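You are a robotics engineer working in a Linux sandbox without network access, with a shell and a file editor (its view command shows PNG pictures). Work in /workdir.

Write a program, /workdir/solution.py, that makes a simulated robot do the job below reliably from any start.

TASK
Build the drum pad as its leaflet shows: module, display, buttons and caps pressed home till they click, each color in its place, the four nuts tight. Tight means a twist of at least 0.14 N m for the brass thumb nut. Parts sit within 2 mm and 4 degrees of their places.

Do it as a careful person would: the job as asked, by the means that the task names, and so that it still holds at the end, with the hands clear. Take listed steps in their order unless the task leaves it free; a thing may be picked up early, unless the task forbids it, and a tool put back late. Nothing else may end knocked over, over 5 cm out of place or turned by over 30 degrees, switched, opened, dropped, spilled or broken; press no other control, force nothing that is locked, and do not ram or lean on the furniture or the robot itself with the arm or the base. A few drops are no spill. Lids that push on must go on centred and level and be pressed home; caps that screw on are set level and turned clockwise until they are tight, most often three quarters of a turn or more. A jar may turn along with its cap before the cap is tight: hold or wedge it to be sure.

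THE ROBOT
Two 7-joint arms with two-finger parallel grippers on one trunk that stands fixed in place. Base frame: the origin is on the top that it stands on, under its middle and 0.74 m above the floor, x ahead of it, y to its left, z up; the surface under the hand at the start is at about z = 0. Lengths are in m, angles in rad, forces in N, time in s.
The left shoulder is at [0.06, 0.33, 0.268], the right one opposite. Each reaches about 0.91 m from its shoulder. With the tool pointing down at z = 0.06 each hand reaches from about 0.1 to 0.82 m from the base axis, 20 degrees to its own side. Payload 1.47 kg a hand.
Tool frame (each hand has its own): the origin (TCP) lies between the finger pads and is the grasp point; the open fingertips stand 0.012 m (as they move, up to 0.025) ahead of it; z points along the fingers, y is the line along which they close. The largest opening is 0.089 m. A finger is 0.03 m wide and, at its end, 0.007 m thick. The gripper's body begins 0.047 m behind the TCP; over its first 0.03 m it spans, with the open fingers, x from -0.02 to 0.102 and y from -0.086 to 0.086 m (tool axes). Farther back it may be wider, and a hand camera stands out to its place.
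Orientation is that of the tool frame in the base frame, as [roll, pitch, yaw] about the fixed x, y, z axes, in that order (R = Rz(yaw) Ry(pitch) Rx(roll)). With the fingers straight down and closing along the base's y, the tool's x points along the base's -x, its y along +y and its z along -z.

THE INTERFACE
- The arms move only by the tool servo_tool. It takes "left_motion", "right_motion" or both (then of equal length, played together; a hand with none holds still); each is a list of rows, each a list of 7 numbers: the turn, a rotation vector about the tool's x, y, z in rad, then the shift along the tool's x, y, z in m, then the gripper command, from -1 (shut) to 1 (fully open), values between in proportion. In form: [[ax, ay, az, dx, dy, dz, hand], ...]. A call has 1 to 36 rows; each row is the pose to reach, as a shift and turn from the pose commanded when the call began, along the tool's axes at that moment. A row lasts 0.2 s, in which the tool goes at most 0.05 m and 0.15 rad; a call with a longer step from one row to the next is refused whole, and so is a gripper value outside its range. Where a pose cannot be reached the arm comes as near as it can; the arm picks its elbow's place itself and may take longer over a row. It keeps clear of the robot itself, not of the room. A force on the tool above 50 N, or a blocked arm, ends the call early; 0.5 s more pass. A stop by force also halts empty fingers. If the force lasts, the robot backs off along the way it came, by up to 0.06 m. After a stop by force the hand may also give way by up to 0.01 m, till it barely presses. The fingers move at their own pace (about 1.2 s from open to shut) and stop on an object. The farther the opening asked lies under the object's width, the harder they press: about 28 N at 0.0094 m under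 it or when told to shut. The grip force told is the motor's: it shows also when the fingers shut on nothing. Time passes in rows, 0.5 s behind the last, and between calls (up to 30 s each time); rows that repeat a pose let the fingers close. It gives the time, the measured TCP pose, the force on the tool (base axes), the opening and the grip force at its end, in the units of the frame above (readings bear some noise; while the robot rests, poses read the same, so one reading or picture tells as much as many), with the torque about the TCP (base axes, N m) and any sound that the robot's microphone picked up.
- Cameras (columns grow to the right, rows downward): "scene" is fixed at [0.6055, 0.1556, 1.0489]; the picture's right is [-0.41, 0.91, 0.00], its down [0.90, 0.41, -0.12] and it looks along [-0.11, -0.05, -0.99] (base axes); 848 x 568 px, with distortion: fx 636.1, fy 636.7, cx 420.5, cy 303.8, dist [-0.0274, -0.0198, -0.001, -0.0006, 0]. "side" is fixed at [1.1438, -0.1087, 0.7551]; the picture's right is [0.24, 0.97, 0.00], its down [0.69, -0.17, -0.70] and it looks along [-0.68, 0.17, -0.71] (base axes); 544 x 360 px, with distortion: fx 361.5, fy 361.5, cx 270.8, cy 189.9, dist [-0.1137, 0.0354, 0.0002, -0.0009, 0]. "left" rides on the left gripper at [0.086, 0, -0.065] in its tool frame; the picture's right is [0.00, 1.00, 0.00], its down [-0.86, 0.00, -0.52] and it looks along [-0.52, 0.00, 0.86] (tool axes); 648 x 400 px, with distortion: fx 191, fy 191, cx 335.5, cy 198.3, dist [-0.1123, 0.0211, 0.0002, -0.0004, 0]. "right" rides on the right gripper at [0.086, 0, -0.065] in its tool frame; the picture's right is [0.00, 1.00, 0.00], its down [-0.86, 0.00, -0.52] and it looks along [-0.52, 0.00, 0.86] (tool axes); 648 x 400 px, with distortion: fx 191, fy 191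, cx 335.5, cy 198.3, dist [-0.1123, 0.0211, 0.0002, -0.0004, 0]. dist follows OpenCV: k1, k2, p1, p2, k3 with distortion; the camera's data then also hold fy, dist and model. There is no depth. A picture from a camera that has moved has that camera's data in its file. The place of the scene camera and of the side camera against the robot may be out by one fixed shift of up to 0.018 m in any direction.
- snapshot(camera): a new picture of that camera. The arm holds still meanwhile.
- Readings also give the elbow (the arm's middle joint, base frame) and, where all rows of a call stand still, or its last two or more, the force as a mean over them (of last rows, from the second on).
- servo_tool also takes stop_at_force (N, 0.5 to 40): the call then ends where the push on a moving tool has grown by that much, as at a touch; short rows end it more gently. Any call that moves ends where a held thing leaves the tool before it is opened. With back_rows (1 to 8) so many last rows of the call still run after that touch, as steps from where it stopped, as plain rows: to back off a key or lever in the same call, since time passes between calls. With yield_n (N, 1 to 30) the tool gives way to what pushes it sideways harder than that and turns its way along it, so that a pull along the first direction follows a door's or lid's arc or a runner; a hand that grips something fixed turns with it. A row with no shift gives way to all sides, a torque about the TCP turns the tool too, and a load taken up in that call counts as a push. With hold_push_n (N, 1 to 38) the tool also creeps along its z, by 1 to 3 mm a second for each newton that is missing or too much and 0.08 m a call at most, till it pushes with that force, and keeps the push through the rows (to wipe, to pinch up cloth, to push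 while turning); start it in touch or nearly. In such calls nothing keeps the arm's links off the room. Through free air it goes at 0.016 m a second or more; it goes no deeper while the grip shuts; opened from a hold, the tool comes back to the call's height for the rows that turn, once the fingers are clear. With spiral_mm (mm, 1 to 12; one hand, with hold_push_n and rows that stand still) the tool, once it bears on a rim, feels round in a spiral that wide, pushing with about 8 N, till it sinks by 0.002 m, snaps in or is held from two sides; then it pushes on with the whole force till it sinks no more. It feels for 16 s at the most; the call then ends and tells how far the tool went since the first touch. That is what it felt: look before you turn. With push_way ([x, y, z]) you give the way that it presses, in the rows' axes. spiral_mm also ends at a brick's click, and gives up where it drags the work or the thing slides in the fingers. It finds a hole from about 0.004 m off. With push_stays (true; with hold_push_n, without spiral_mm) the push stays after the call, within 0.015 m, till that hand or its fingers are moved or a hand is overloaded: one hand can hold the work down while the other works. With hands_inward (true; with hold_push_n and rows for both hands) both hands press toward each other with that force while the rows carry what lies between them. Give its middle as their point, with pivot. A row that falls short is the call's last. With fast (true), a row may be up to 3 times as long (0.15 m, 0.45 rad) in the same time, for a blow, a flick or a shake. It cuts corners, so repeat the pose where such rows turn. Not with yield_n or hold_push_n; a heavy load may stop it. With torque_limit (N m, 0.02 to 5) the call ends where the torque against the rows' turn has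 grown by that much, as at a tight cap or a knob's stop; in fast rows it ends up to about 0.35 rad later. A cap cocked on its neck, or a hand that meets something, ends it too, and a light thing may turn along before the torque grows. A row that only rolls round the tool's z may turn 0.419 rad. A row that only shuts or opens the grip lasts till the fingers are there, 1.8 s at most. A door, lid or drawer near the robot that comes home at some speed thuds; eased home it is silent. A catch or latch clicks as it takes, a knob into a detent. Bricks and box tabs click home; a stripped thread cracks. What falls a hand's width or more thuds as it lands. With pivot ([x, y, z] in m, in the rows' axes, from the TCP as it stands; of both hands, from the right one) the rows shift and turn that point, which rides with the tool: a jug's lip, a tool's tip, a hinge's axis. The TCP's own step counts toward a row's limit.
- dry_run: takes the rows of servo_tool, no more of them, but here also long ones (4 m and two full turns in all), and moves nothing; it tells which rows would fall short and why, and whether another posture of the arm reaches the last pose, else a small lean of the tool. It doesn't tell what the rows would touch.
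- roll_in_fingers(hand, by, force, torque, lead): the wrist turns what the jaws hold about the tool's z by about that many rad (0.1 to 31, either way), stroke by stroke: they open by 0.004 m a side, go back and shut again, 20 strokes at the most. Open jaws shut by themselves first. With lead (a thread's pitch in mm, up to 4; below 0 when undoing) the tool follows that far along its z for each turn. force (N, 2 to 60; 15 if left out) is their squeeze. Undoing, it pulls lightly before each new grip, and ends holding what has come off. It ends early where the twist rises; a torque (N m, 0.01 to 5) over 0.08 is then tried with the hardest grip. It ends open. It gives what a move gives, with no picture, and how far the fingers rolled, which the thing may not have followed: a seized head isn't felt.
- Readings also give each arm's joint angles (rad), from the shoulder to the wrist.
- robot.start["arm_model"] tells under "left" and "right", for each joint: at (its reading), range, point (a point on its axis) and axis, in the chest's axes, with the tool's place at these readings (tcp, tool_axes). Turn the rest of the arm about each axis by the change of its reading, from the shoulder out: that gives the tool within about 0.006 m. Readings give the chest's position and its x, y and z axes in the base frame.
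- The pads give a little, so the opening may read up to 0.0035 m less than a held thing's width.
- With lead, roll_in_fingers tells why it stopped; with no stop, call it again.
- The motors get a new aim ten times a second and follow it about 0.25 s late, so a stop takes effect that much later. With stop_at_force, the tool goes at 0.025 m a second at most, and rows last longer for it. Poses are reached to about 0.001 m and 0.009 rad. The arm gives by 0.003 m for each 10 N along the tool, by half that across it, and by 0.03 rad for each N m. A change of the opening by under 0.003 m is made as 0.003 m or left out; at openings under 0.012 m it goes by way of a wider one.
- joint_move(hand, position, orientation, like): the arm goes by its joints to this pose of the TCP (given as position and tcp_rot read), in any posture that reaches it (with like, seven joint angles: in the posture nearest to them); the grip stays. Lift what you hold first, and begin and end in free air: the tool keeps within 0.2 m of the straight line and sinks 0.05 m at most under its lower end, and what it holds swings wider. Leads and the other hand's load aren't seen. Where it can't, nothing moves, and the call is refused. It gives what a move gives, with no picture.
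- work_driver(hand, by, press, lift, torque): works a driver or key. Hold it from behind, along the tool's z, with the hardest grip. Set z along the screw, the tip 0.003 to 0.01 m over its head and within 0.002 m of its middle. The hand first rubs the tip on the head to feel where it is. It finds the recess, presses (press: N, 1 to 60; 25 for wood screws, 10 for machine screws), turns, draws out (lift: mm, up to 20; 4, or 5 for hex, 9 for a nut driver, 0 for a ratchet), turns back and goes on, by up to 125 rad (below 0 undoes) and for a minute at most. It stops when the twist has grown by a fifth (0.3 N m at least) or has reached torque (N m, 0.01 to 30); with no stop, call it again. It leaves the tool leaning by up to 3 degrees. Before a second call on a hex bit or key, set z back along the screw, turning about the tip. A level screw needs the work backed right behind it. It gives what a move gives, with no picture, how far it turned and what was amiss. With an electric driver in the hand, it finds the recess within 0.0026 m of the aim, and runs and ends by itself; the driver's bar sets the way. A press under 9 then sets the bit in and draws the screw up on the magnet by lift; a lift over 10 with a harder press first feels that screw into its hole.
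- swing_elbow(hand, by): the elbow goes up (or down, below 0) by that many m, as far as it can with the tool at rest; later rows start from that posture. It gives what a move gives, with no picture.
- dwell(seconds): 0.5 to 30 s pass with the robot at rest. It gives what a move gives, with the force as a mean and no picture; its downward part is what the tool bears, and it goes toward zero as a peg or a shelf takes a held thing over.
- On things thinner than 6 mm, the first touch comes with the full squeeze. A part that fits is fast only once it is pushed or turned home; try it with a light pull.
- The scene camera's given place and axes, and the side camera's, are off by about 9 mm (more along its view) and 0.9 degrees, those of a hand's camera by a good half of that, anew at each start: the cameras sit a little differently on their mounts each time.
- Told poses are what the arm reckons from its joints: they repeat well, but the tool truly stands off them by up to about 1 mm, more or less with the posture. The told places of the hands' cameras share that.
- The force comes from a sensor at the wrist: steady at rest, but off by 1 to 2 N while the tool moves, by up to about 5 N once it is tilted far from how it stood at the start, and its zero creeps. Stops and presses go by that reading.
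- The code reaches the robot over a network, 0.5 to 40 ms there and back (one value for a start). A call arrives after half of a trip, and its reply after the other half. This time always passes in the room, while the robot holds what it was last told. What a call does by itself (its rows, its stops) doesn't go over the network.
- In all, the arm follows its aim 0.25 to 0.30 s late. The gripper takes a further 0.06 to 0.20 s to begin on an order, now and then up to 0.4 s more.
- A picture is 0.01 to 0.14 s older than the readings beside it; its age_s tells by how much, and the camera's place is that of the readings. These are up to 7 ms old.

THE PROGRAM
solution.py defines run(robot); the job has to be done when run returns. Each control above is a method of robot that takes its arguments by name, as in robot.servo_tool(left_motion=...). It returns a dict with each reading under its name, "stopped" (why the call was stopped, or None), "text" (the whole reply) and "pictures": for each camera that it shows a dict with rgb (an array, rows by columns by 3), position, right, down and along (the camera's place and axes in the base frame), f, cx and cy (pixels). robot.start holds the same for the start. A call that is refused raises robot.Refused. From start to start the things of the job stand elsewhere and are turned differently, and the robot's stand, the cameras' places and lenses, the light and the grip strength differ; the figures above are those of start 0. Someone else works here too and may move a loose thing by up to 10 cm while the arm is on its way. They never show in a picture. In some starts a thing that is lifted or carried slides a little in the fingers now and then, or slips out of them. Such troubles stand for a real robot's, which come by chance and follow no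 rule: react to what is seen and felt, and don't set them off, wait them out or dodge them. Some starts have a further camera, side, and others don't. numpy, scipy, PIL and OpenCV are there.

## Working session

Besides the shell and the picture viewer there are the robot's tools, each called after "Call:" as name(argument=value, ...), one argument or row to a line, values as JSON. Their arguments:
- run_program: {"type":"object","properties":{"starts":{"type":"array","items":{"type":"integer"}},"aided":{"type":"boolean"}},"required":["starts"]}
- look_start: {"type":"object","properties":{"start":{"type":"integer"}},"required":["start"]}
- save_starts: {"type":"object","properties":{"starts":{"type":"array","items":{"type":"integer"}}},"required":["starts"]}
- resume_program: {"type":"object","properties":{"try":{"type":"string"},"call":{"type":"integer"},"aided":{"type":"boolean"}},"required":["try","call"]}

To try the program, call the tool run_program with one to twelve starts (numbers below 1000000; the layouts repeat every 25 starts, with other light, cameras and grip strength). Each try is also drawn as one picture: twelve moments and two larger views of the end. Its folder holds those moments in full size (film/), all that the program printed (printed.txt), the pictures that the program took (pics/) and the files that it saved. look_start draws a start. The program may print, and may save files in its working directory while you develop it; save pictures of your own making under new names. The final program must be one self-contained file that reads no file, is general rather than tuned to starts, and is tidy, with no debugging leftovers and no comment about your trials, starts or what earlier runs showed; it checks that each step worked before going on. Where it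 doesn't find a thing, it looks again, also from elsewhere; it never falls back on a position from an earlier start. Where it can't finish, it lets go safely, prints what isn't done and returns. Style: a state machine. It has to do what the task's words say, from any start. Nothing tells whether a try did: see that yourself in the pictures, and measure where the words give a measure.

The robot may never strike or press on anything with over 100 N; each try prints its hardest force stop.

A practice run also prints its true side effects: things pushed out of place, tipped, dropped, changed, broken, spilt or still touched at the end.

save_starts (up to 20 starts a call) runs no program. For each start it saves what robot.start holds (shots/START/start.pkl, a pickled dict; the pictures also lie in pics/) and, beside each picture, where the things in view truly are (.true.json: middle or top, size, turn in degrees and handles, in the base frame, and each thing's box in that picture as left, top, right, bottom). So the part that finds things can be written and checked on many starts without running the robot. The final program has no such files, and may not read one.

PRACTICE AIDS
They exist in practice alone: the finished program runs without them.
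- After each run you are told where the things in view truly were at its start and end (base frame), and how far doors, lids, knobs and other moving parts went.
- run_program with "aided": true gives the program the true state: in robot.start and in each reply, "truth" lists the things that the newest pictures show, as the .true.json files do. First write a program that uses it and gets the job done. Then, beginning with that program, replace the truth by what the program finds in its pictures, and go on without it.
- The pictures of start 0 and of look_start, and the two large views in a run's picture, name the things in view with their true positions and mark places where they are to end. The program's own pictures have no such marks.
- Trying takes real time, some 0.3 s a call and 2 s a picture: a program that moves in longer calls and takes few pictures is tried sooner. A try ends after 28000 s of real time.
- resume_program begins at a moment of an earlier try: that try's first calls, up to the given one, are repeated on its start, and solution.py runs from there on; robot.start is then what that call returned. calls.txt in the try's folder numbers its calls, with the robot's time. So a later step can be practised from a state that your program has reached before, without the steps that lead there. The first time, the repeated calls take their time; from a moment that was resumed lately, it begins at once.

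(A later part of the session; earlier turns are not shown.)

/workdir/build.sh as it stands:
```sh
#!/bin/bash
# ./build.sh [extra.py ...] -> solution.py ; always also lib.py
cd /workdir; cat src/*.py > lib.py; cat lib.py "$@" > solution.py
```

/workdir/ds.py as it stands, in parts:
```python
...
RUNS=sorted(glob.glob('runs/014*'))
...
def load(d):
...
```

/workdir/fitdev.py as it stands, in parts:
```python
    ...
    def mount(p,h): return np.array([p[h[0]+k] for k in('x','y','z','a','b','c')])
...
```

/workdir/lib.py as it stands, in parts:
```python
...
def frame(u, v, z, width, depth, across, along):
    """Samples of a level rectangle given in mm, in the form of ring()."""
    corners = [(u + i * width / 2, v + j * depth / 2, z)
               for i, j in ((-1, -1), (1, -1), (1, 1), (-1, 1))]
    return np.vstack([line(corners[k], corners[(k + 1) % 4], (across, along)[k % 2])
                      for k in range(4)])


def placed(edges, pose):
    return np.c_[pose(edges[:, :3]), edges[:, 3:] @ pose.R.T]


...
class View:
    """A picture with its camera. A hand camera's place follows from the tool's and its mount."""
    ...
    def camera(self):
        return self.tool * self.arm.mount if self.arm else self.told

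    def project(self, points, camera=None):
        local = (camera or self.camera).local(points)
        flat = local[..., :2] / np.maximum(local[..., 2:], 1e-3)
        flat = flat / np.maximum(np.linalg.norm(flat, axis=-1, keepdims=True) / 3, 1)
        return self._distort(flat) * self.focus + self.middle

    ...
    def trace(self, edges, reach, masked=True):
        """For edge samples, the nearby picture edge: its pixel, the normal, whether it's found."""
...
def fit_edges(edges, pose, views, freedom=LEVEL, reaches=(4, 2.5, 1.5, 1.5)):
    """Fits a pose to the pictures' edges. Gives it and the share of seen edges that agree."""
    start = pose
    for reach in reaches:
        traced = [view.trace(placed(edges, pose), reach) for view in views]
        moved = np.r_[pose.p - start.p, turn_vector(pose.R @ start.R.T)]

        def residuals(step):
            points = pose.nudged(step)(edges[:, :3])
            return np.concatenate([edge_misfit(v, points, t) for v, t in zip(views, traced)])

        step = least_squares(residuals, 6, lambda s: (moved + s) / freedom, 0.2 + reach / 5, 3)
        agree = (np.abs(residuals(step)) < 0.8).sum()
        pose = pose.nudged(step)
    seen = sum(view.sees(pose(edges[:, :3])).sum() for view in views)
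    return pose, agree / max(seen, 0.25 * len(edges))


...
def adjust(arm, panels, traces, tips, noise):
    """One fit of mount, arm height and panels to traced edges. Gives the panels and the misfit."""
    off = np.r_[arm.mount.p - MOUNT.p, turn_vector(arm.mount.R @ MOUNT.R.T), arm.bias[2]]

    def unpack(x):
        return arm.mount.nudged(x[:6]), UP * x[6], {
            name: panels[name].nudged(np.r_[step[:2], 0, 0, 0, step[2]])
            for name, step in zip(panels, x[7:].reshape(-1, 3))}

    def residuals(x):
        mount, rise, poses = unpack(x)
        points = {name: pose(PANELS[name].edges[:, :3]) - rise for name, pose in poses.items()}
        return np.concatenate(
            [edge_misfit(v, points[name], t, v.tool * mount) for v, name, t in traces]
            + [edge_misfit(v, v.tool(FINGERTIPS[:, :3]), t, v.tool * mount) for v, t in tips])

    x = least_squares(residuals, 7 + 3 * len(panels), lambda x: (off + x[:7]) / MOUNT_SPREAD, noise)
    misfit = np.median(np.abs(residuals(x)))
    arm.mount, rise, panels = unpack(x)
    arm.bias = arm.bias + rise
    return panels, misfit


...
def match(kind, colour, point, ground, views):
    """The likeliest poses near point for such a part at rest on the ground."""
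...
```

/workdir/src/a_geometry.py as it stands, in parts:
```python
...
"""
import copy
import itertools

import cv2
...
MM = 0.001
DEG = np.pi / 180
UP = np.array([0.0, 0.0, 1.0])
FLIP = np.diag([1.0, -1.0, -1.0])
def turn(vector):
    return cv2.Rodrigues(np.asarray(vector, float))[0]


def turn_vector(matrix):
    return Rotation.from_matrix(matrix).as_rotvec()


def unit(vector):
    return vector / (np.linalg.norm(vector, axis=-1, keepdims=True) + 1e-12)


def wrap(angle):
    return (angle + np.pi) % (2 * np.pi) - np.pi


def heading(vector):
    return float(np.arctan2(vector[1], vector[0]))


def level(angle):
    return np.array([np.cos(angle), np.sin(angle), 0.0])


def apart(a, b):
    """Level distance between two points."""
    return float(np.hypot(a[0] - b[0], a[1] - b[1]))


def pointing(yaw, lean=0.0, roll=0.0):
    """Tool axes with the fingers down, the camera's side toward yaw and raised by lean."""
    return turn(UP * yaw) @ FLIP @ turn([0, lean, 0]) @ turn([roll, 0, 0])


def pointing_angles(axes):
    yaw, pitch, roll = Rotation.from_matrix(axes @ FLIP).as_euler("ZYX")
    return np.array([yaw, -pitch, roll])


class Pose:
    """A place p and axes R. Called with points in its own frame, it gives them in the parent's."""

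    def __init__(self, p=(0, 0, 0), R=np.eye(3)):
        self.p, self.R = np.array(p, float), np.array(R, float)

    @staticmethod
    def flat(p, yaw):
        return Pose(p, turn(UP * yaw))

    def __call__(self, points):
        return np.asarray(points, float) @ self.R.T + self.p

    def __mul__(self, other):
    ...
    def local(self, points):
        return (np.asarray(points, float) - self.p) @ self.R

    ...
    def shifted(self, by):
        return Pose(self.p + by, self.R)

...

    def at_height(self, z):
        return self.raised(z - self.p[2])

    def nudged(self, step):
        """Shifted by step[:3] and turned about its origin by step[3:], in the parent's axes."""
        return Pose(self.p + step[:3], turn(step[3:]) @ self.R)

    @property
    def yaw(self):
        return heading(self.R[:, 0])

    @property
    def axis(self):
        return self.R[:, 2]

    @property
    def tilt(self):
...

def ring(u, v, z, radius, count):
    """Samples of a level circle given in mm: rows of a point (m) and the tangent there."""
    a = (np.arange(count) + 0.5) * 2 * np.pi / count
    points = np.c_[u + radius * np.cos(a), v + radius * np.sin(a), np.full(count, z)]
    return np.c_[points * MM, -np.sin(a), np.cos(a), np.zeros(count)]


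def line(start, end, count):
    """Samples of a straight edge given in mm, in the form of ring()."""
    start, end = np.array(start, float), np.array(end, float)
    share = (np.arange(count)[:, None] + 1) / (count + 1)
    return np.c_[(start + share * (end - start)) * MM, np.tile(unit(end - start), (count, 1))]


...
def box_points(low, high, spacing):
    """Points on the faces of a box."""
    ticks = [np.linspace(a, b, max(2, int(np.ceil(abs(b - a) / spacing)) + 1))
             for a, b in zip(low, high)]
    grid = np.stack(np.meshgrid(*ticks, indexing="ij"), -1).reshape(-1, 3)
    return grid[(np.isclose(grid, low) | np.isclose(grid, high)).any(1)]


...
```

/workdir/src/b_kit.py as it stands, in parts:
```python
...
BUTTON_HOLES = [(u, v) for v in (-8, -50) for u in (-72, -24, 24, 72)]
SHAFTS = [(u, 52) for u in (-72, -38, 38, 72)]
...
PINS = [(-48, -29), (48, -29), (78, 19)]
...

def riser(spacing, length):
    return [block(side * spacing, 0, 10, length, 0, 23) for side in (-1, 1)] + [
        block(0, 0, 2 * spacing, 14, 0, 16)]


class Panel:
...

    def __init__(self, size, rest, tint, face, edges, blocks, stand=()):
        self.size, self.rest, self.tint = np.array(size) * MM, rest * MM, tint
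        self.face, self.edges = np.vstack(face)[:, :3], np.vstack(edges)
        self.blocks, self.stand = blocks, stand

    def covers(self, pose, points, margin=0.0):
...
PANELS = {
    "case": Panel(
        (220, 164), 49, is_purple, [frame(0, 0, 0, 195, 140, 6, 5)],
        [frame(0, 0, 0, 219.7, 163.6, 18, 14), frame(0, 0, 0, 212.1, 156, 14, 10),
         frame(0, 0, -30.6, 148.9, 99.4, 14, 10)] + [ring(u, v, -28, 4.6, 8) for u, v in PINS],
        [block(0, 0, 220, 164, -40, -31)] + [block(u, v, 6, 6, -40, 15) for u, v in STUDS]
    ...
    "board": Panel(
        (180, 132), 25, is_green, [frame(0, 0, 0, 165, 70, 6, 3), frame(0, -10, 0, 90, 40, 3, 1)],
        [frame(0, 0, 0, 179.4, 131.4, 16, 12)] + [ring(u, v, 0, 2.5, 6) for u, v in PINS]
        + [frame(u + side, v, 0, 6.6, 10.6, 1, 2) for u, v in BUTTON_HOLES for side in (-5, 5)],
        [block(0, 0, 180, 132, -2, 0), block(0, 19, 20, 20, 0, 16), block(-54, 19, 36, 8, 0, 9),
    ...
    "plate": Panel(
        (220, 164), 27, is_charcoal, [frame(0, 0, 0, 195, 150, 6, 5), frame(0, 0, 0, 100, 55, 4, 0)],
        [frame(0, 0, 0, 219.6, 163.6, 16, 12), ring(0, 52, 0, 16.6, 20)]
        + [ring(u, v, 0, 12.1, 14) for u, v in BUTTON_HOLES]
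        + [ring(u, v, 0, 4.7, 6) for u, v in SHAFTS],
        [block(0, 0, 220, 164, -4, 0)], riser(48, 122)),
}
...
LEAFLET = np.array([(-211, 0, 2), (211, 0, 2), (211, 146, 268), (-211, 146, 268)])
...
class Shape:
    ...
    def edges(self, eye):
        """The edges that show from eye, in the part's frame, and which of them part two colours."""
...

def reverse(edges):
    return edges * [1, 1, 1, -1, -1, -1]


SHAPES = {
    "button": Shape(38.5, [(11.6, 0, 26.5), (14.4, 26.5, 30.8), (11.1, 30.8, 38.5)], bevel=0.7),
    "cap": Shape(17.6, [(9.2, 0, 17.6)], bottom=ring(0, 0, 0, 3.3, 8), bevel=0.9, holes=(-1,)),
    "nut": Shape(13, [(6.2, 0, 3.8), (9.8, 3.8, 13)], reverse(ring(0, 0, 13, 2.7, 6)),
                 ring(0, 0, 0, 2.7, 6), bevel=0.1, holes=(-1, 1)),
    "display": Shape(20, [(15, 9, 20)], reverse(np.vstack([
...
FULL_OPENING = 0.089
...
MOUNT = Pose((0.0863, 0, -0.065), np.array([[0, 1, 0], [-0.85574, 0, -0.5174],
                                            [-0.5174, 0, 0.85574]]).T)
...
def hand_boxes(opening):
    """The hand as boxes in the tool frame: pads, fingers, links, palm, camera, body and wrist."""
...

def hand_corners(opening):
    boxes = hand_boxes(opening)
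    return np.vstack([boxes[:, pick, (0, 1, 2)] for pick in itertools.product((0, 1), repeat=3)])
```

```bash
cd /workdir && python - <<'E'
import re
s=open('src/a_geometry.py').read()
s=s.replace('''def heading(vector):
    return float(np.arctan2(vector[1], vector[0]))


def level(angle):
    return np.array([np.cos(angle), np.sin(angle), 0.0])


def apart(a, b):
    """Level distance between two points."""
    return float(np.hypot(a[0] - b[0], a[1] - b[1]))


def pointing(yaw, lean=0.0, roll=0.0):
    """Tool axes with the fingers down, the camera's side toward yaw and raised by lean."""
    return turn(UP * yaw) @ FLIP @ turn([0, lean, 0]) @ turn([roll, 0, 0])


def pointing_angles(axes):
    yaw, pitch, roll = Rotation.from_matrix(axes @ FLIP).as_euler("ZYX")
    return np.array([yaw, -pitch, roll])
''','''def heading(vector):
    return np.arctan2(vector[..., 1], vector[..., 0])


def level(angle):
    return np.stack([np.cos(angle), np.sin(angle), 0.0 * angle], -1)


def apart(a, b):
    """Level distance between points."""
    return np.linalg.norm(np.subtract(a, b)[..., :2], axis=-1)


def pointing(yaw, lean=0.0, roll=0.0):
    """Tool axes with the fingers down, the camera's side toward yaw and raised by lean."""
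    angles = np.stack(np.broadcast_arrays(yaw, -lean, roll), -1)
    return Rotation.from_euler("ZYX", angles).as_matrix() @ FLIP


def pointing_angles(axes):
    yaw, pitch, roll = Rotation.from_matrix(axes @ FLIP).as_euler("ZYX").T
    return yaw, -pitch, roll


def combinations(*choices):
    """One array for each list of choices; together they run through all combinations."""
    return [grid.ravel() for grid in np.meshgrid(*choices, indexing="ij")]


def upper_hull(values):
    """The lowest arch that lies on or above all the values."""
    left, here, right = np.ogrid[(slice(len(values)),) * 3]
    share = (here - left) / np.maximum(right - left, 1)
    chords = values[left] + share * (values[right] - values[left])
    return np.where((left <= here) & (here <= right), chords, -np.inf).max((0, 2))
''')
s=s.replace('''    @property
    def yaw(self):''','''    def step_to(self, other):
        return np.r_[other.p - self.p, turn_vector(other.R @ self.R.T)]

    def near(self, other, distance, angle):
        step = self.step_to(other)
        return np.linalg.norm(step[:3]) < distance and np.linalg.norm(step[3:]) < angle

    @property
    def yaw(self):''')
s=s.replace('''def ring(u, v''','''class Poses:
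    """Many poses at once."""

    def __init__(self, p, R):
        self.p, self.R = np.array(p, float), np.array(R, float)

    @staticmethod
    def of(*poses):
        return Poses([pose.p for pose in poses], [pose.R for pose in poses])

    def __len__(self):
        return len(self.p)

    def __getitem__(self, index):
        return (Poses if self.p[index].ndim > 1 else Pose)(self.p[index], self.R[index])

    def __call__(self, points):
        return points @ self.R.transpose(0, 2, 1) + self.p[:, None]

    def __mul__(self, pose):
        return Poses(self.p + self.R @ pose.p, self.R @ pose.R)

    def raised(self, by):
        return Poses(self.p + np.multiply.outer(by, UP), self.R)


def ring(u, v''')
s=s.replace('import copy\n','import copy\nimport functools\n')
open('src/a_geometry.py','w').write(s)
for f in ('c_view','e_parts'):
    s=open('src/%s.py'%f).read()
    s=s.replace('moved = np.r_[pose.p - start.p, turn_vector(pose.R @ start.R.T)]','moved = start.step_to(pose)')
    s=s.replace('off = np.r_[arm.mount.p - MOUNT.p, turn_vector(arm.mount.R @ MOUNT.R.T), arm.bias[2]]','off = np.r_[MOUNT.step_to(arm.mount), arm.bias[2]]')
    open('src/%s.py'%f,'w').write(s)
s=open('src/b_kit.py').read()
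s=s.replace('''def hand_corners(opening):
    boxes = hand_boxes(opening)
    return np.vstack([boxes[:, pick, (0, 1, 2)] for pick in itertools.product((0, 1), repeat=3)])
''','''@functools.lru_cache(64)
def hand_skin(opening):
    """Points on the hand. All but the pads have a margin around them."""
    margins = np.array([0, 0, 1, 1, 3, 3, 3, 3, 3]) * MM
    spacings = np.array([5, 5, 8, 8, 12, 12, 15, 13, 22]) * MM
    return np.vstack([box_points(low - margin, high + margin, spacing)
                      for (low, high), margin, spacing in zip(hand_boxes(opening), margins, spacings)])
''')
open('src/b_kit.py','w').write(s)
E
cat > src/d_arm.py <<'E'
# ------------------------------------------------------------------------------------------------
# The arms
# ------------------------------------------------------------------------------------------------

WRIST = np.array([0, 0, -0.25])
BRISK = (0.08, 0.3)
STEADY = (0.03, 0.14)
SLOW = (0.005, 0.1)
FEELING = (0.002, 0.1)


class Setback(Exception):
    """Something didn't go as it should; the text tells what."""


class Arm:
    """One arm: its readings, the pose last commanded (aim), its kinematics and its moves."""

    def __init__(self, robot, side):
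        self.robot, self.side = robot, side
        chest = Pose(robot.start["chest position"], np.transpose(robot.start["chest axes"]))
        model = robot.start["arm_model"][side]
        self.zero, self.limits = np.array(model["at"]), np.array(model["range"])
        self.pivots, self.hinges = chest(model["point"]), unit(model["axis"] @ chest.R.T)
        tool_axes = turn(turn_vector(np.transpose(model["tool_axes"])))
        self.tool = chest * Pose(model["tcp"], tool_axes)
        self.shoulder, self.senses = self.pivots[0], np.sign(self.hinges[:, 2])
        outward = np.sign(self.shoulder[1]) * 25 * DEG
        self.home = Pose(self.shoulder + 0.27 * level(outward), pointing(outward)).at_height(0.36)
        self.mount, self.bias, self.grip = MOUNT, np.zeros(3), FULL_OPENING
        self.missed, self.clicked = [], False
        self.read(robot.start)
        self.aim = self.pose

    def read(self, reply):
        def value(name):
            return np.array(reply[f"{self.side}_{name}"], float)

        axes = Rotation.from_euler("xyz", value("tcp_rot")).as_matrix()
        self.reading = Pose(value("position"), axes)
        self.joints, self.opening = value("joint angles"), float(value("gripper_width"))
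        self.force, self.torque = value("ft_force"), value("ft_torque")
        self.clicked |= any(sound in str(reply.get("heard")) for sound in ("snap", "click"))
        return reply

    @property
    def pose(self):
        return self.reading.shifted(self.bias)

    @property
    def twist(self):
        """How far the last joint has turned the camera's side to the left."""
        return self.joints[6] * self.senses[6]

    def look(self):
        return View(self.robot.snapshot(camera=self.side)["pictures"][self.side], self)

    def azimuth(self, point):
        return heading(point - self.shoulder)

    def forward(self, joints):
        """For rows of joint angles: the tool's poses, and a point and the axis of each joint."""
        link, points, axes = Poses(0 * joints[:, :3], [np.eye(3)] * len(joints)), [], []
        for pivot, hinge, angles in zip(self.pivots, self.hinges, (joints - self.zero).T):
            points.append(link.p + link.R @ pivot)
            axes.append(link.R @ hinge)
            turned = link.R @ Rotation.from_rotvec(np.outer(angles, hinge)).as_matrix()
            link = Poses(points[-1] - turned @ pivot, turned)
        return link * self.tool, np.stack(points, 1), np.stack(axes, 1)

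    def polar(self, tools):
        """The wrist's radius and azimuth about the shoulder, and the tool's angles from there."""
        wrist = tools.p + tools.R @ WRIST
        yaw, lean, roll = pointing_angles(tools.R)
        azimuth = self.azimuth(wrist)
        return np.array([apart(wrist, self.shoulder), azimuth, wrap(yaw - azimuth), lean, roll])

    def postures(self, tools):
        """Joint angles with the elbow high for these poses, and which are in easy reach."""
        _, azimuth, twist, lean, roll = self.polar(tools)
        joints = np.tile([0, 0, 0, 1.6, 0, np.pi - 1.6, 0], (len(tools), 1))
        joints[:, 0], joints[:, 6] = azimuth * self.senses[0], twist * self.senses[6]
        free = [0, 1, 3, 4, 5, 6]
        for share in np.minimum(np.arange(15) / 7, 1):
            wanted = pointing(azimuth + twist, lean * share, roll * share)
            reached, points, axes = self.forward(joints)
            error = np.c_[tools.p + (tools.R - wanted) @ WRIST - reached.p,
                          turn_vector(wanted @ reached.R.transpose(0, 2, 1))]
            slope = np.concatenate([np.cross(axes, reached.p[:, None] - points), axes], 2)[:, free]
            step = np.linalg.solve(slope @ slope.transpose(0, 2, 1) + 1e-4 * np.eye(6),
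                                   slope @ error[..., None])[..., 0]
            joints[:, free] += step / np.maximum(1, np.abs(step).max(1, keepdims=True) / 0.5)
        spare = np.minimum(joints - self.limits[:, 0], self.limits[:, 1] - joints).min(1)
        easy = ((np.abs(error).max(1) < MM) & (spare > 0.1) & (joints[:, 1] > -1)
                & (joints[:, 3] > 0.4) & (joints[:, 5] > 0.3))
        for pose in self.missed:
            easy &= (np.linalg.norm(tools.p - pose.p, axis=1) > 0.08) | (
                (tools.R * pose.R).sum((1, 2)) < 1 + 2 * np.cos(0.3))
        return joints, easy

    def play(self, poses, **options):
        """Runs through poses, one a row. True if it was stopped on the way."""
        command = float(np.clip(2 * self.grip / FULL_OPENING - 1, -1, 1))
        for first in range(0, len(poses), 36):
            rows, last = [], np.zeros(3)
            for pose in poses[first:first + 36]:
                vector = turn_vector(self.aim.R.T @ pose.R)
                last = min(vector, vector - 2 * np.pi * unit(vector),
                           key=lambda v: np.linalg.norm(v - last))
                rows.append([*map(float, last), *map(float, self.aim.local(pose.p)), command])
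            reply = self.read(self.robot.servo_tool(**{f"{self.side}_motion": rows}, **options))
            self.aim = self.pose if reply["stopped"] or "hold_push_n" in options else pose
            if reply["stopped"]:
                return True
        return False

    @staticmethod
    def spaced(path, pace):
        """Picks rows from a finely sampled path, evenly and no farther apart than pace allows."""
        steps = np.array([a.step_to(b) for a, b in zip(path, path[1:])])
        lengths = (np.linalg.norm(steps.reshape(-1, 2, 3), axis=2) / pace).max(1) + 1e-9
        gone, rows = np.r_[0, np.cumsum(lengths)], []
        for mark in np.linspace(0, gone[-1], int(np.ceil(gone[-1])) + 1)[1:]:
            k = min(np.searchsorted(gone, mark), len(steps)) - 1
            rows.append(path[k].nudged(steps[k] * (mark - gone[k]) / lengths[k]))
        return rows

    def move(self, goal, pace=STEADY, **options):
        """A short, straight move. True if it was stopped."""
        return self.play(self.spaced([self.aim, goal], pace), **options)

    def lift(self, by):
        return self.move(self.aim.raised(by))

    def lower(self, by, force, pace=FEELING):
        """Goes down by so much, or till it touches with that force. True if it touched."""
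        return self.move(self.aim.raised(-by), pace, stop_at_force=force)

    def follow(self, path, goal, pace):
        """Goes up to a path, along it and down to goal."""
        rows = []
        for leg in ([self.aim, path[0]], path, [path[-1], goal]):
            if not all(pose.near(leg[0], 0.1 * MM, 0.001) for pose in leg):
                rows += self.spaced(leg, pace) + leg[-1:]
        stopped = self.play(rows or [goal], fast=pace is BRISK)
        if not stopped and not self.pose.near(goal, 2 * MM, 0.015):
            stopped = self.play([goal] * 2)
        if stopped:
            raise Setback(f"the {self.side} arm was stopped on its way")
        if not self.pose.near(goal, 2 * MM, 0.015):
            self.aim = self.pose
            if self.pose.near(goal, 15 * MM, 0.1):
                self.move(goal)
        if not self.pose.near(goal, 3 * MM, 0.03):
            self.aim = self.pose
            self.missed.append(goal)
            raise Setback(f"the {self.side} arm fell short")
        if abs(self.joints[2] * np.sin(self.joints[1])) > 0.45:
            self.read(self.robot.swing_elbow(hand=self.side, by=0.3))

    def settle(self, goal, distance=0.3 * MM, angle=0.012):
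        """Goes to goal and takes out what the readings show to be left."""
        for _ in range(4):
            if self.pose.near(goal, distance, angle):
                break
            step = self.pose.step_to(goal)
            step[3:] *= np.linalg.norm(step[3:]) > angle
            self.move(self.aim.nudged(step))

    def open_to(self, opening):
        self.grip = opening
        self.play([self.aim])

    def unwind(self):
        """In free air, brings the joints back to the usual posture if they have left it."""
        joints = self.postures(Poses.of(self.pose))[0][0]
        if np.abs(joints - self.joints).max() > 1.3:
            self.read(self.robot.joint_move(
                hand=self.side, position=self.reading.p.tolist(), like=joints.tolist(),
                orientation=Rotation.from_matrix(self.reading.R).as_euler("xyz").tolist()))
            self.aim = self.pose
E
./build.sh; cat > t9.py <<'E'
from t5 import *
import re
rows=[]
for d in RUNS:
    arms,V,W,T=load(d);L=Pose(*pickle.load(open('v/leaf_'+d[-2:]+'.pkl','rb')));a=arms['right']
    edge=L(line(LEAFLET[2],LEAFLET[3],80)[:,:3])
    for l in open(d+'/out.txt'):
        m=re.match(r'PROBE right (\S+) (\S+) (\S+) \[(.*)\]',l)
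        if not m:continue
        az,r,hit=float(m[1]),float(m[2]),m[3]=='True';q=np.array(m[4].split(),float)
        g=Pose(a.shoulder+(r-0.005)*level(az),pointing(az)).at_height(0.10)
        J,ok=a.postures(Poses.of(g));_,P,A=a.forward(J)
        s=np.linspace(0.2,1,17)[:,None];c=P[0,1]+s*(P[0,2]-P[0,1])
        out=[np.linalg.norm((c+k*A[0,1])[:,None]-edge,axis=2).min() for k in(-0.065,0,0.065)]
        print(d[-2:],az,r,hit,ok,np.round(out,3),A[0,1].round(2),J[0].round(2)[[1,3]])
t=time.time();a.postures(Poses.of(*[g]*1000));print(time.time()-t,len(hand_skin(0.03)))
E
OMP_NUM_THREADS=1 python t9.py
```

```text
25 -0.1 0.7 True [ True] [0.119 0.093 0.067] [0.1 1.  0. ] [0.96 0.96]
25 0.2 0.7 True [ True] [0.097 0.084 0.07 ] [-0.2   0.98  0.  ] [0.96 0.96]
25 0.5 0.71 True [ True] [0.074 0.072 0.07 ] [-0.48  0.88  0.  ] [1.03 0.83]
27 -0.1 0.67 True [ True] [0.145 0.103 0.062] [0.1 1.  0. ] [0.81 1.23]
27 0.2 0.69 True [ True] [0.11  0.085 0.06 ] [-0.2   0.98  0.  ] [0.91 1.06]
27 0.5 0.69 True [ True] [0.09  0.078 0.067] [-0.48  0.88  0.  ] [0.91 1.06]
29 -0.1 0.71 True [ True] [0.082 0.07  0.067] [0.1 1.  0. ] [1.03 0.83]
29 0.2 0.72 True [ True] [0.053 0.059 0.064] [-0.2   0.98  0.  ] [1.13 0.65]
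29 0.5 0.73 False [False] [0.027 0.035 0.044] [-0.48  0.88  0.  ] [1.34 0.28]
30 -0.1 0.72 True [ True] [0.184 0.121 0.064] [0.1 1.  0. ] [1.14 0.65]
30 0.2 0.73 False [False] [0.149 0.086 0.033] [-0.2   0.98  0.  ] [1.34 0.27]
30 0.5 0.73 False [False] [0.11  0.052 0.036] [-0.48  0.88  0.  ] [1.34 0.27]
31 -0.1 0.69 True [ True] [0.167 0.108 0.063] [0.1  0.99 0.  ] [0.91 1.06]
31 0.2 0.7 True [ True] [0.142 0.09  0.066] [-0.2   0.98  0.  ] [0.96 0.96]
31 0.5 0.72 True [ True] [0.104 0.059 0.063] [-0.48  0.88  0.  ] [1.13 0.65]
34 -0.1 0.71 True [ True] [0.118 0.09  0.063] [0.1  0.99 0.  ] [1.03 0.83]
34 0.2 0.7 True [ True] [0.105 0.088 0.07 ] [-0.2   0.98  0.  ] [0.96 0.96]
34 0.5 0.71 True [ True] [0.079 0.074 0.069] [-0.48  0.88  0.  ] [1.03 0.83]
35 -0.1 0.68 True [ True] [0.162 0.102 0.055] [0.1 1.  0. ] [0.86 1.15]
35 0.2 0.69 True [ True] [0.142 0.088 0.061] [-0.2   0.98  0.  ] [0.91 1.06]
35 0.5 0.69 True [ True] [0.119 0.076 0.077] [-0.48  0.88  0.  ] [0.91 1.06]
36 -0.1 0.7 True [ True] [0.077 0.071 0.066] [0.1  0.99 0.  ] [0.96 0.96]
36 0.2 0.71 True [ True] [0.059 0.064 0.069] [-0.2   0.98  0.  ] [1.03 0.83]
36 0.5 0.72 True [ True] [0.044 0.057 0.07 ] [-0.48  0.88  0.  ] [1.13 0.65]
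37 -0.1 0.69 True [ True] [0.137 0.098 0.058] [0.1 1.  0. ] [0.91 1.06]
37 0.2 0.7 True [ True] [0.103 0.08  0.057] [-0.2   0.98  0.  ] [0.97 0.96]
37 0.5 0.7 True [ True] [0.084 0.073 0.063] [-0.48  0.88  0.  ] [0.97 0.96]
38 -0.1 0.7 True [ True] [0.109 0.073 0.068] [0.1 1.  0. ] [0.96 0.96]
38 0.2 0.71 True [ True] [0.078 0.065 0.072] [-0.2   0.98  0.  ] [1.03 0.83]
38 0.5 0.72 True [ True] [0.049 0.059 0.074] [-0.48  0.88  0.  ] [1.13 0.65]
47 -0.1 0.69 True [ True] [0.147 0.092 0.062] [0.1 1.  0. ] [0.91 1.06]
47 0.2 0.7 True [ True] [0.121 0.075 0.068] [-0.2   0.98  0.  ] [0.96 0.96]
47 0.5 0.72 True [ True] [0.083 0.051 0.063] [-0.48  0.88  0.  ] [1.14 0.65]
48 -0.1 0.69 True [ True] [0.078 0.076 0.074] [0.1 1.  0. ] [0.91 1.06]
48 0.2 0.7 True [ True] [0.062 0.071 0.08 ] [-0.2   0.98  0.  ] [0.96 0.96]
48 0.5 0.72 True [ True] [0.043 0.059 0.075] [-0.48  0.88  0.  ] [1.14 0.65]
0.09978938102722168 882
```

```bash
cd /workdir
python - <<'E'
s=open('/workdir/src/b_kit.py').read()
s=s.replace('''def riser(''','''def reverse(edges):
    return edges * [1, 1, 1, -1, -1, -1]


def riser(''',1)
s=s.replace('''def reverse(edges):
    return edges * [1, 1, 1, -1, -1, -1]


SHAPES''','SHAPES')
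s=s.replace('''    def __init__(self, size, rest, tint, face, edges, blocks, stand=()):
        self.size, self.rest, self.tint = np.array(size) * MM, rest * MM, tint
        self.face, self.edges = np.vstack(face)[:, :3], np.vstack(edges)
        self.blocks, self.stand = blocks, stand
''','''    def __init__(self, size, rest, tint, face, cuts, marks, blocks, stand=()):
        self.size, self.rest, self.tint = np.array(size[:2]) * MM, rest * MM, tint
        self.face, self.edges = np.vstack(face)[:, :3], np.vstack(cuts + marks)
        self.drops = size[2] * MM * (np.arange(len(self.edges)) < sum(map(len, cuts)))
        self.blocks, self.stand = blocks, stand

    def outline(self, pose, view):
        """Its edges as they show: where a cut faces the view, the lower edge is the one seen."""
        rays = pose.local(view.camera.p) - self.edges[:, :3]
        facing = (rays * np.cross(self.edges[:, 3:], UP)).sum(1) > 0
        return self.edges - np.outer(self.drops * facing, [0, 0, 1, 0, 0, 0])
''')
s=s.replace('''        (220, 164), 49, is_purple, [frame(0, 0, 0, 195, 140, 6, 5)],
''','''        (220, 164, 40), 49, is_purple, [frame(0, 0, 0, 195, 140, 6, 5)], [],
''')
s=s.replace('''        (180, 132), 25, is_green, [frame(0, 0, 0, 165, 70, 6, 3), frame(0, -10, 0, 90, 40, 3, 1)],
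        [frame(0, 0, 0, 179.4, 131.4, 16, 12)] + [ring(u, v, 0, 2.5, 6) for u, v in PINS]
''','''        (180, 132, 2), 25, is_green, [frame(0, 0, 0, 165, 70, 6, 3), frame(0, -10, 0, 90, 40, 3, 1)],
        [frame(0, 0, 0, 179.4, 131.4, 16, 12)], [ring(u, v, 0, 2.5, 6) for u, v in PINS]
''')
s=s.replace('''        (220, 164), 27, is_charcoal, [frame(0, 0, 0, 195, 150, 6, 5), frame(0, 0, 0, 100, 55, 4, 0)],
        [frame(0, 0, 0, 219.6, 163.6, 16, 12), ring(0, 52, 0, 16.6, 20)]
        + [ring(u, v, 0, 12.1, 14) for u, v in BUTTON_HOLES]
        + [ring(u, v, 0, 4.7, 6) for u, v in SHAFTS],
''','''        (220, 164, 4), 27, is_charcoal, [frame(0, 0, 0, 195, 150, 6, 5), frame(0, 0, 0, 100, 55, 4, 0)],
        [frame(0, 0, 0, 219.6, 163.6, 16, 12), reverse(ring(0, 52, 0, 16.6, 20))]
        + [reverse(ring(u, v, 0, 12.1, 14)) for u, v in BUTTON_HOLES]
        + [reverse(ring(u, v, 0, 4.7, 6)) for u, v in SHAFTS], [],
''')
open('/workdir/src/b_kit.py','w').write(s)
E
./build.sh; cat > t10.py <<'E'
from t5 import *
# how do the wall edges show?  residual of each edge class vs obliquity
d=RUNS[int(sys.argv[1])];arms,V,W,T=load(d)
import collections
R=collections.defaultdict(list)
for d in RUNS[:6]:
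  arms,V,W,T=load(d)
  for v in V[3:]:
    if v.w<0.085:continue
    for n in('plate','board'):
        P=PANELS[n];E=placed(P.edges,W[n]);ray=v.camera.p-E[:,:3];out=np.cross(E[:,3:],UP)
        ob=(ray*out).sum(1)/ray[:,2]
        px,nrm,f=v.trace(E,3)
        dist=np.linalg.norm(ray,axis=1)
        g=((v.project(E[:,:3]+out*1e-3)-v.project(E[:,:3]))*nrm).sum(1)
        res=((px-v.project(E[:,:3]))*nrm).sum(1)/g
        for k in np.where(f&(P.drops>0)&(dist<0.27))[0]:
            R[n,'outline' if k<56 else 'hole' if k<56+20+112 else 'small',int(np.round(ob[k]/0.2))].append(res[k])
for k in sorted(R):
    if len(R[k])>15:print(k[:2],round(k[2]*0.2,1),len(R[k]),np.percentile(R[k],[20,50,80]).round(2))
E
OMP_NUM_THREADS=1 python t10.py 0
```

```text
('board', 'outline') -1.0 16 [-0.58 -0.14  2.12]
('board', 'outline') -0.8 158 [-0.18  0.03  0.34]
('board', 'outline') -0.6 80 [0.   0.18 0.35]
('board', 'outline') -0.4 235 [-0.14  0.02  0.44]
('board', 'outline') -0.2 128 [-0.09  0.05  0.33]
('board', 'outline') 0.0 60 [-0.11  0.15  0.44]
('board', 'outline') 0.2 23 [0.13 0.3  1.71]
('board', 'outline') 0.8 87 [0.62 0.92 1.23]
('board', 'outline') 1.0 135 [0.49 0.96 1.4 ]
('plate', 'hole') -1.0 53 [0.13 0.7  1.18]
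('plate', 'hole') -0.8 63 [0.12 0.56 0.96]
('plate', 'hole') -0.6 106 [-0.08  0.29  0.66]
('plate', 'hole') -0.4 182 [-0.2   0.09  0.58]
('plate', 'hole') -0.2 309 [-0.24  0.01  0.38]
('plate', 'hole') 0.0 376 [-0.13  0.08  0.42]
('plate', 'hole') 0.2 336 [-0.26  0.18  0.88]
('plate', 'hole') 0.4 262 [-0.25  0.1   1.12]
('plate', 'hole') 0.6 148 [-0.25 -0.03  0.36]
('plate', 'hole') 0.8 66 [-0.3  -0.02  0.48]
('plate', 'hole') 1.0 28 [-0.16  0.16  0.5 ]
('plate', 'outline') -1.0 60 [-0.34 -0.09  0.33]
('plate', 'outline') -0.8 117 [-0.16  0.08  0.29]
('plate', 'outline') -0.6 177 [0.13 0.34 0.51]
('plate', 'outline') -0.4 197 [-0.01  0.16  0.38]
('plate', 'outline') -0.2 62 [-0.07  0.13  0.33]
('plate', 'outline') 0.4 29 [-0.04  0.23  1.25]
('plate', 'outline') 0.6 48 [-0.2  0.2  1.2]
('plate', 'outline') 0.8 95 [-0.1   0.25  0.62]
('plate', 'outline') 1.0 63 [-0.29  0.02  2.87]
('plate', 'small') -0.6 23 [-0.12  0.06  0.35]
('plate', 'small') -0.4 49 [-0.15  0.04  0.32]
('plate', 'small') -0.2 47 [-0.43 -0.17  0.12]
('plate', 'small') 0.0 43 [-0.43 -0.11  0.1 ]
('plate', 'small') 0.2 47 [-0.3  -0.16  0.15]
('plate', 'small') 0.4 45 [-0.46 -0.13  0.18]
('plate', 'small') 0.6 31 [-0.31 -0.19  0.18]
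```

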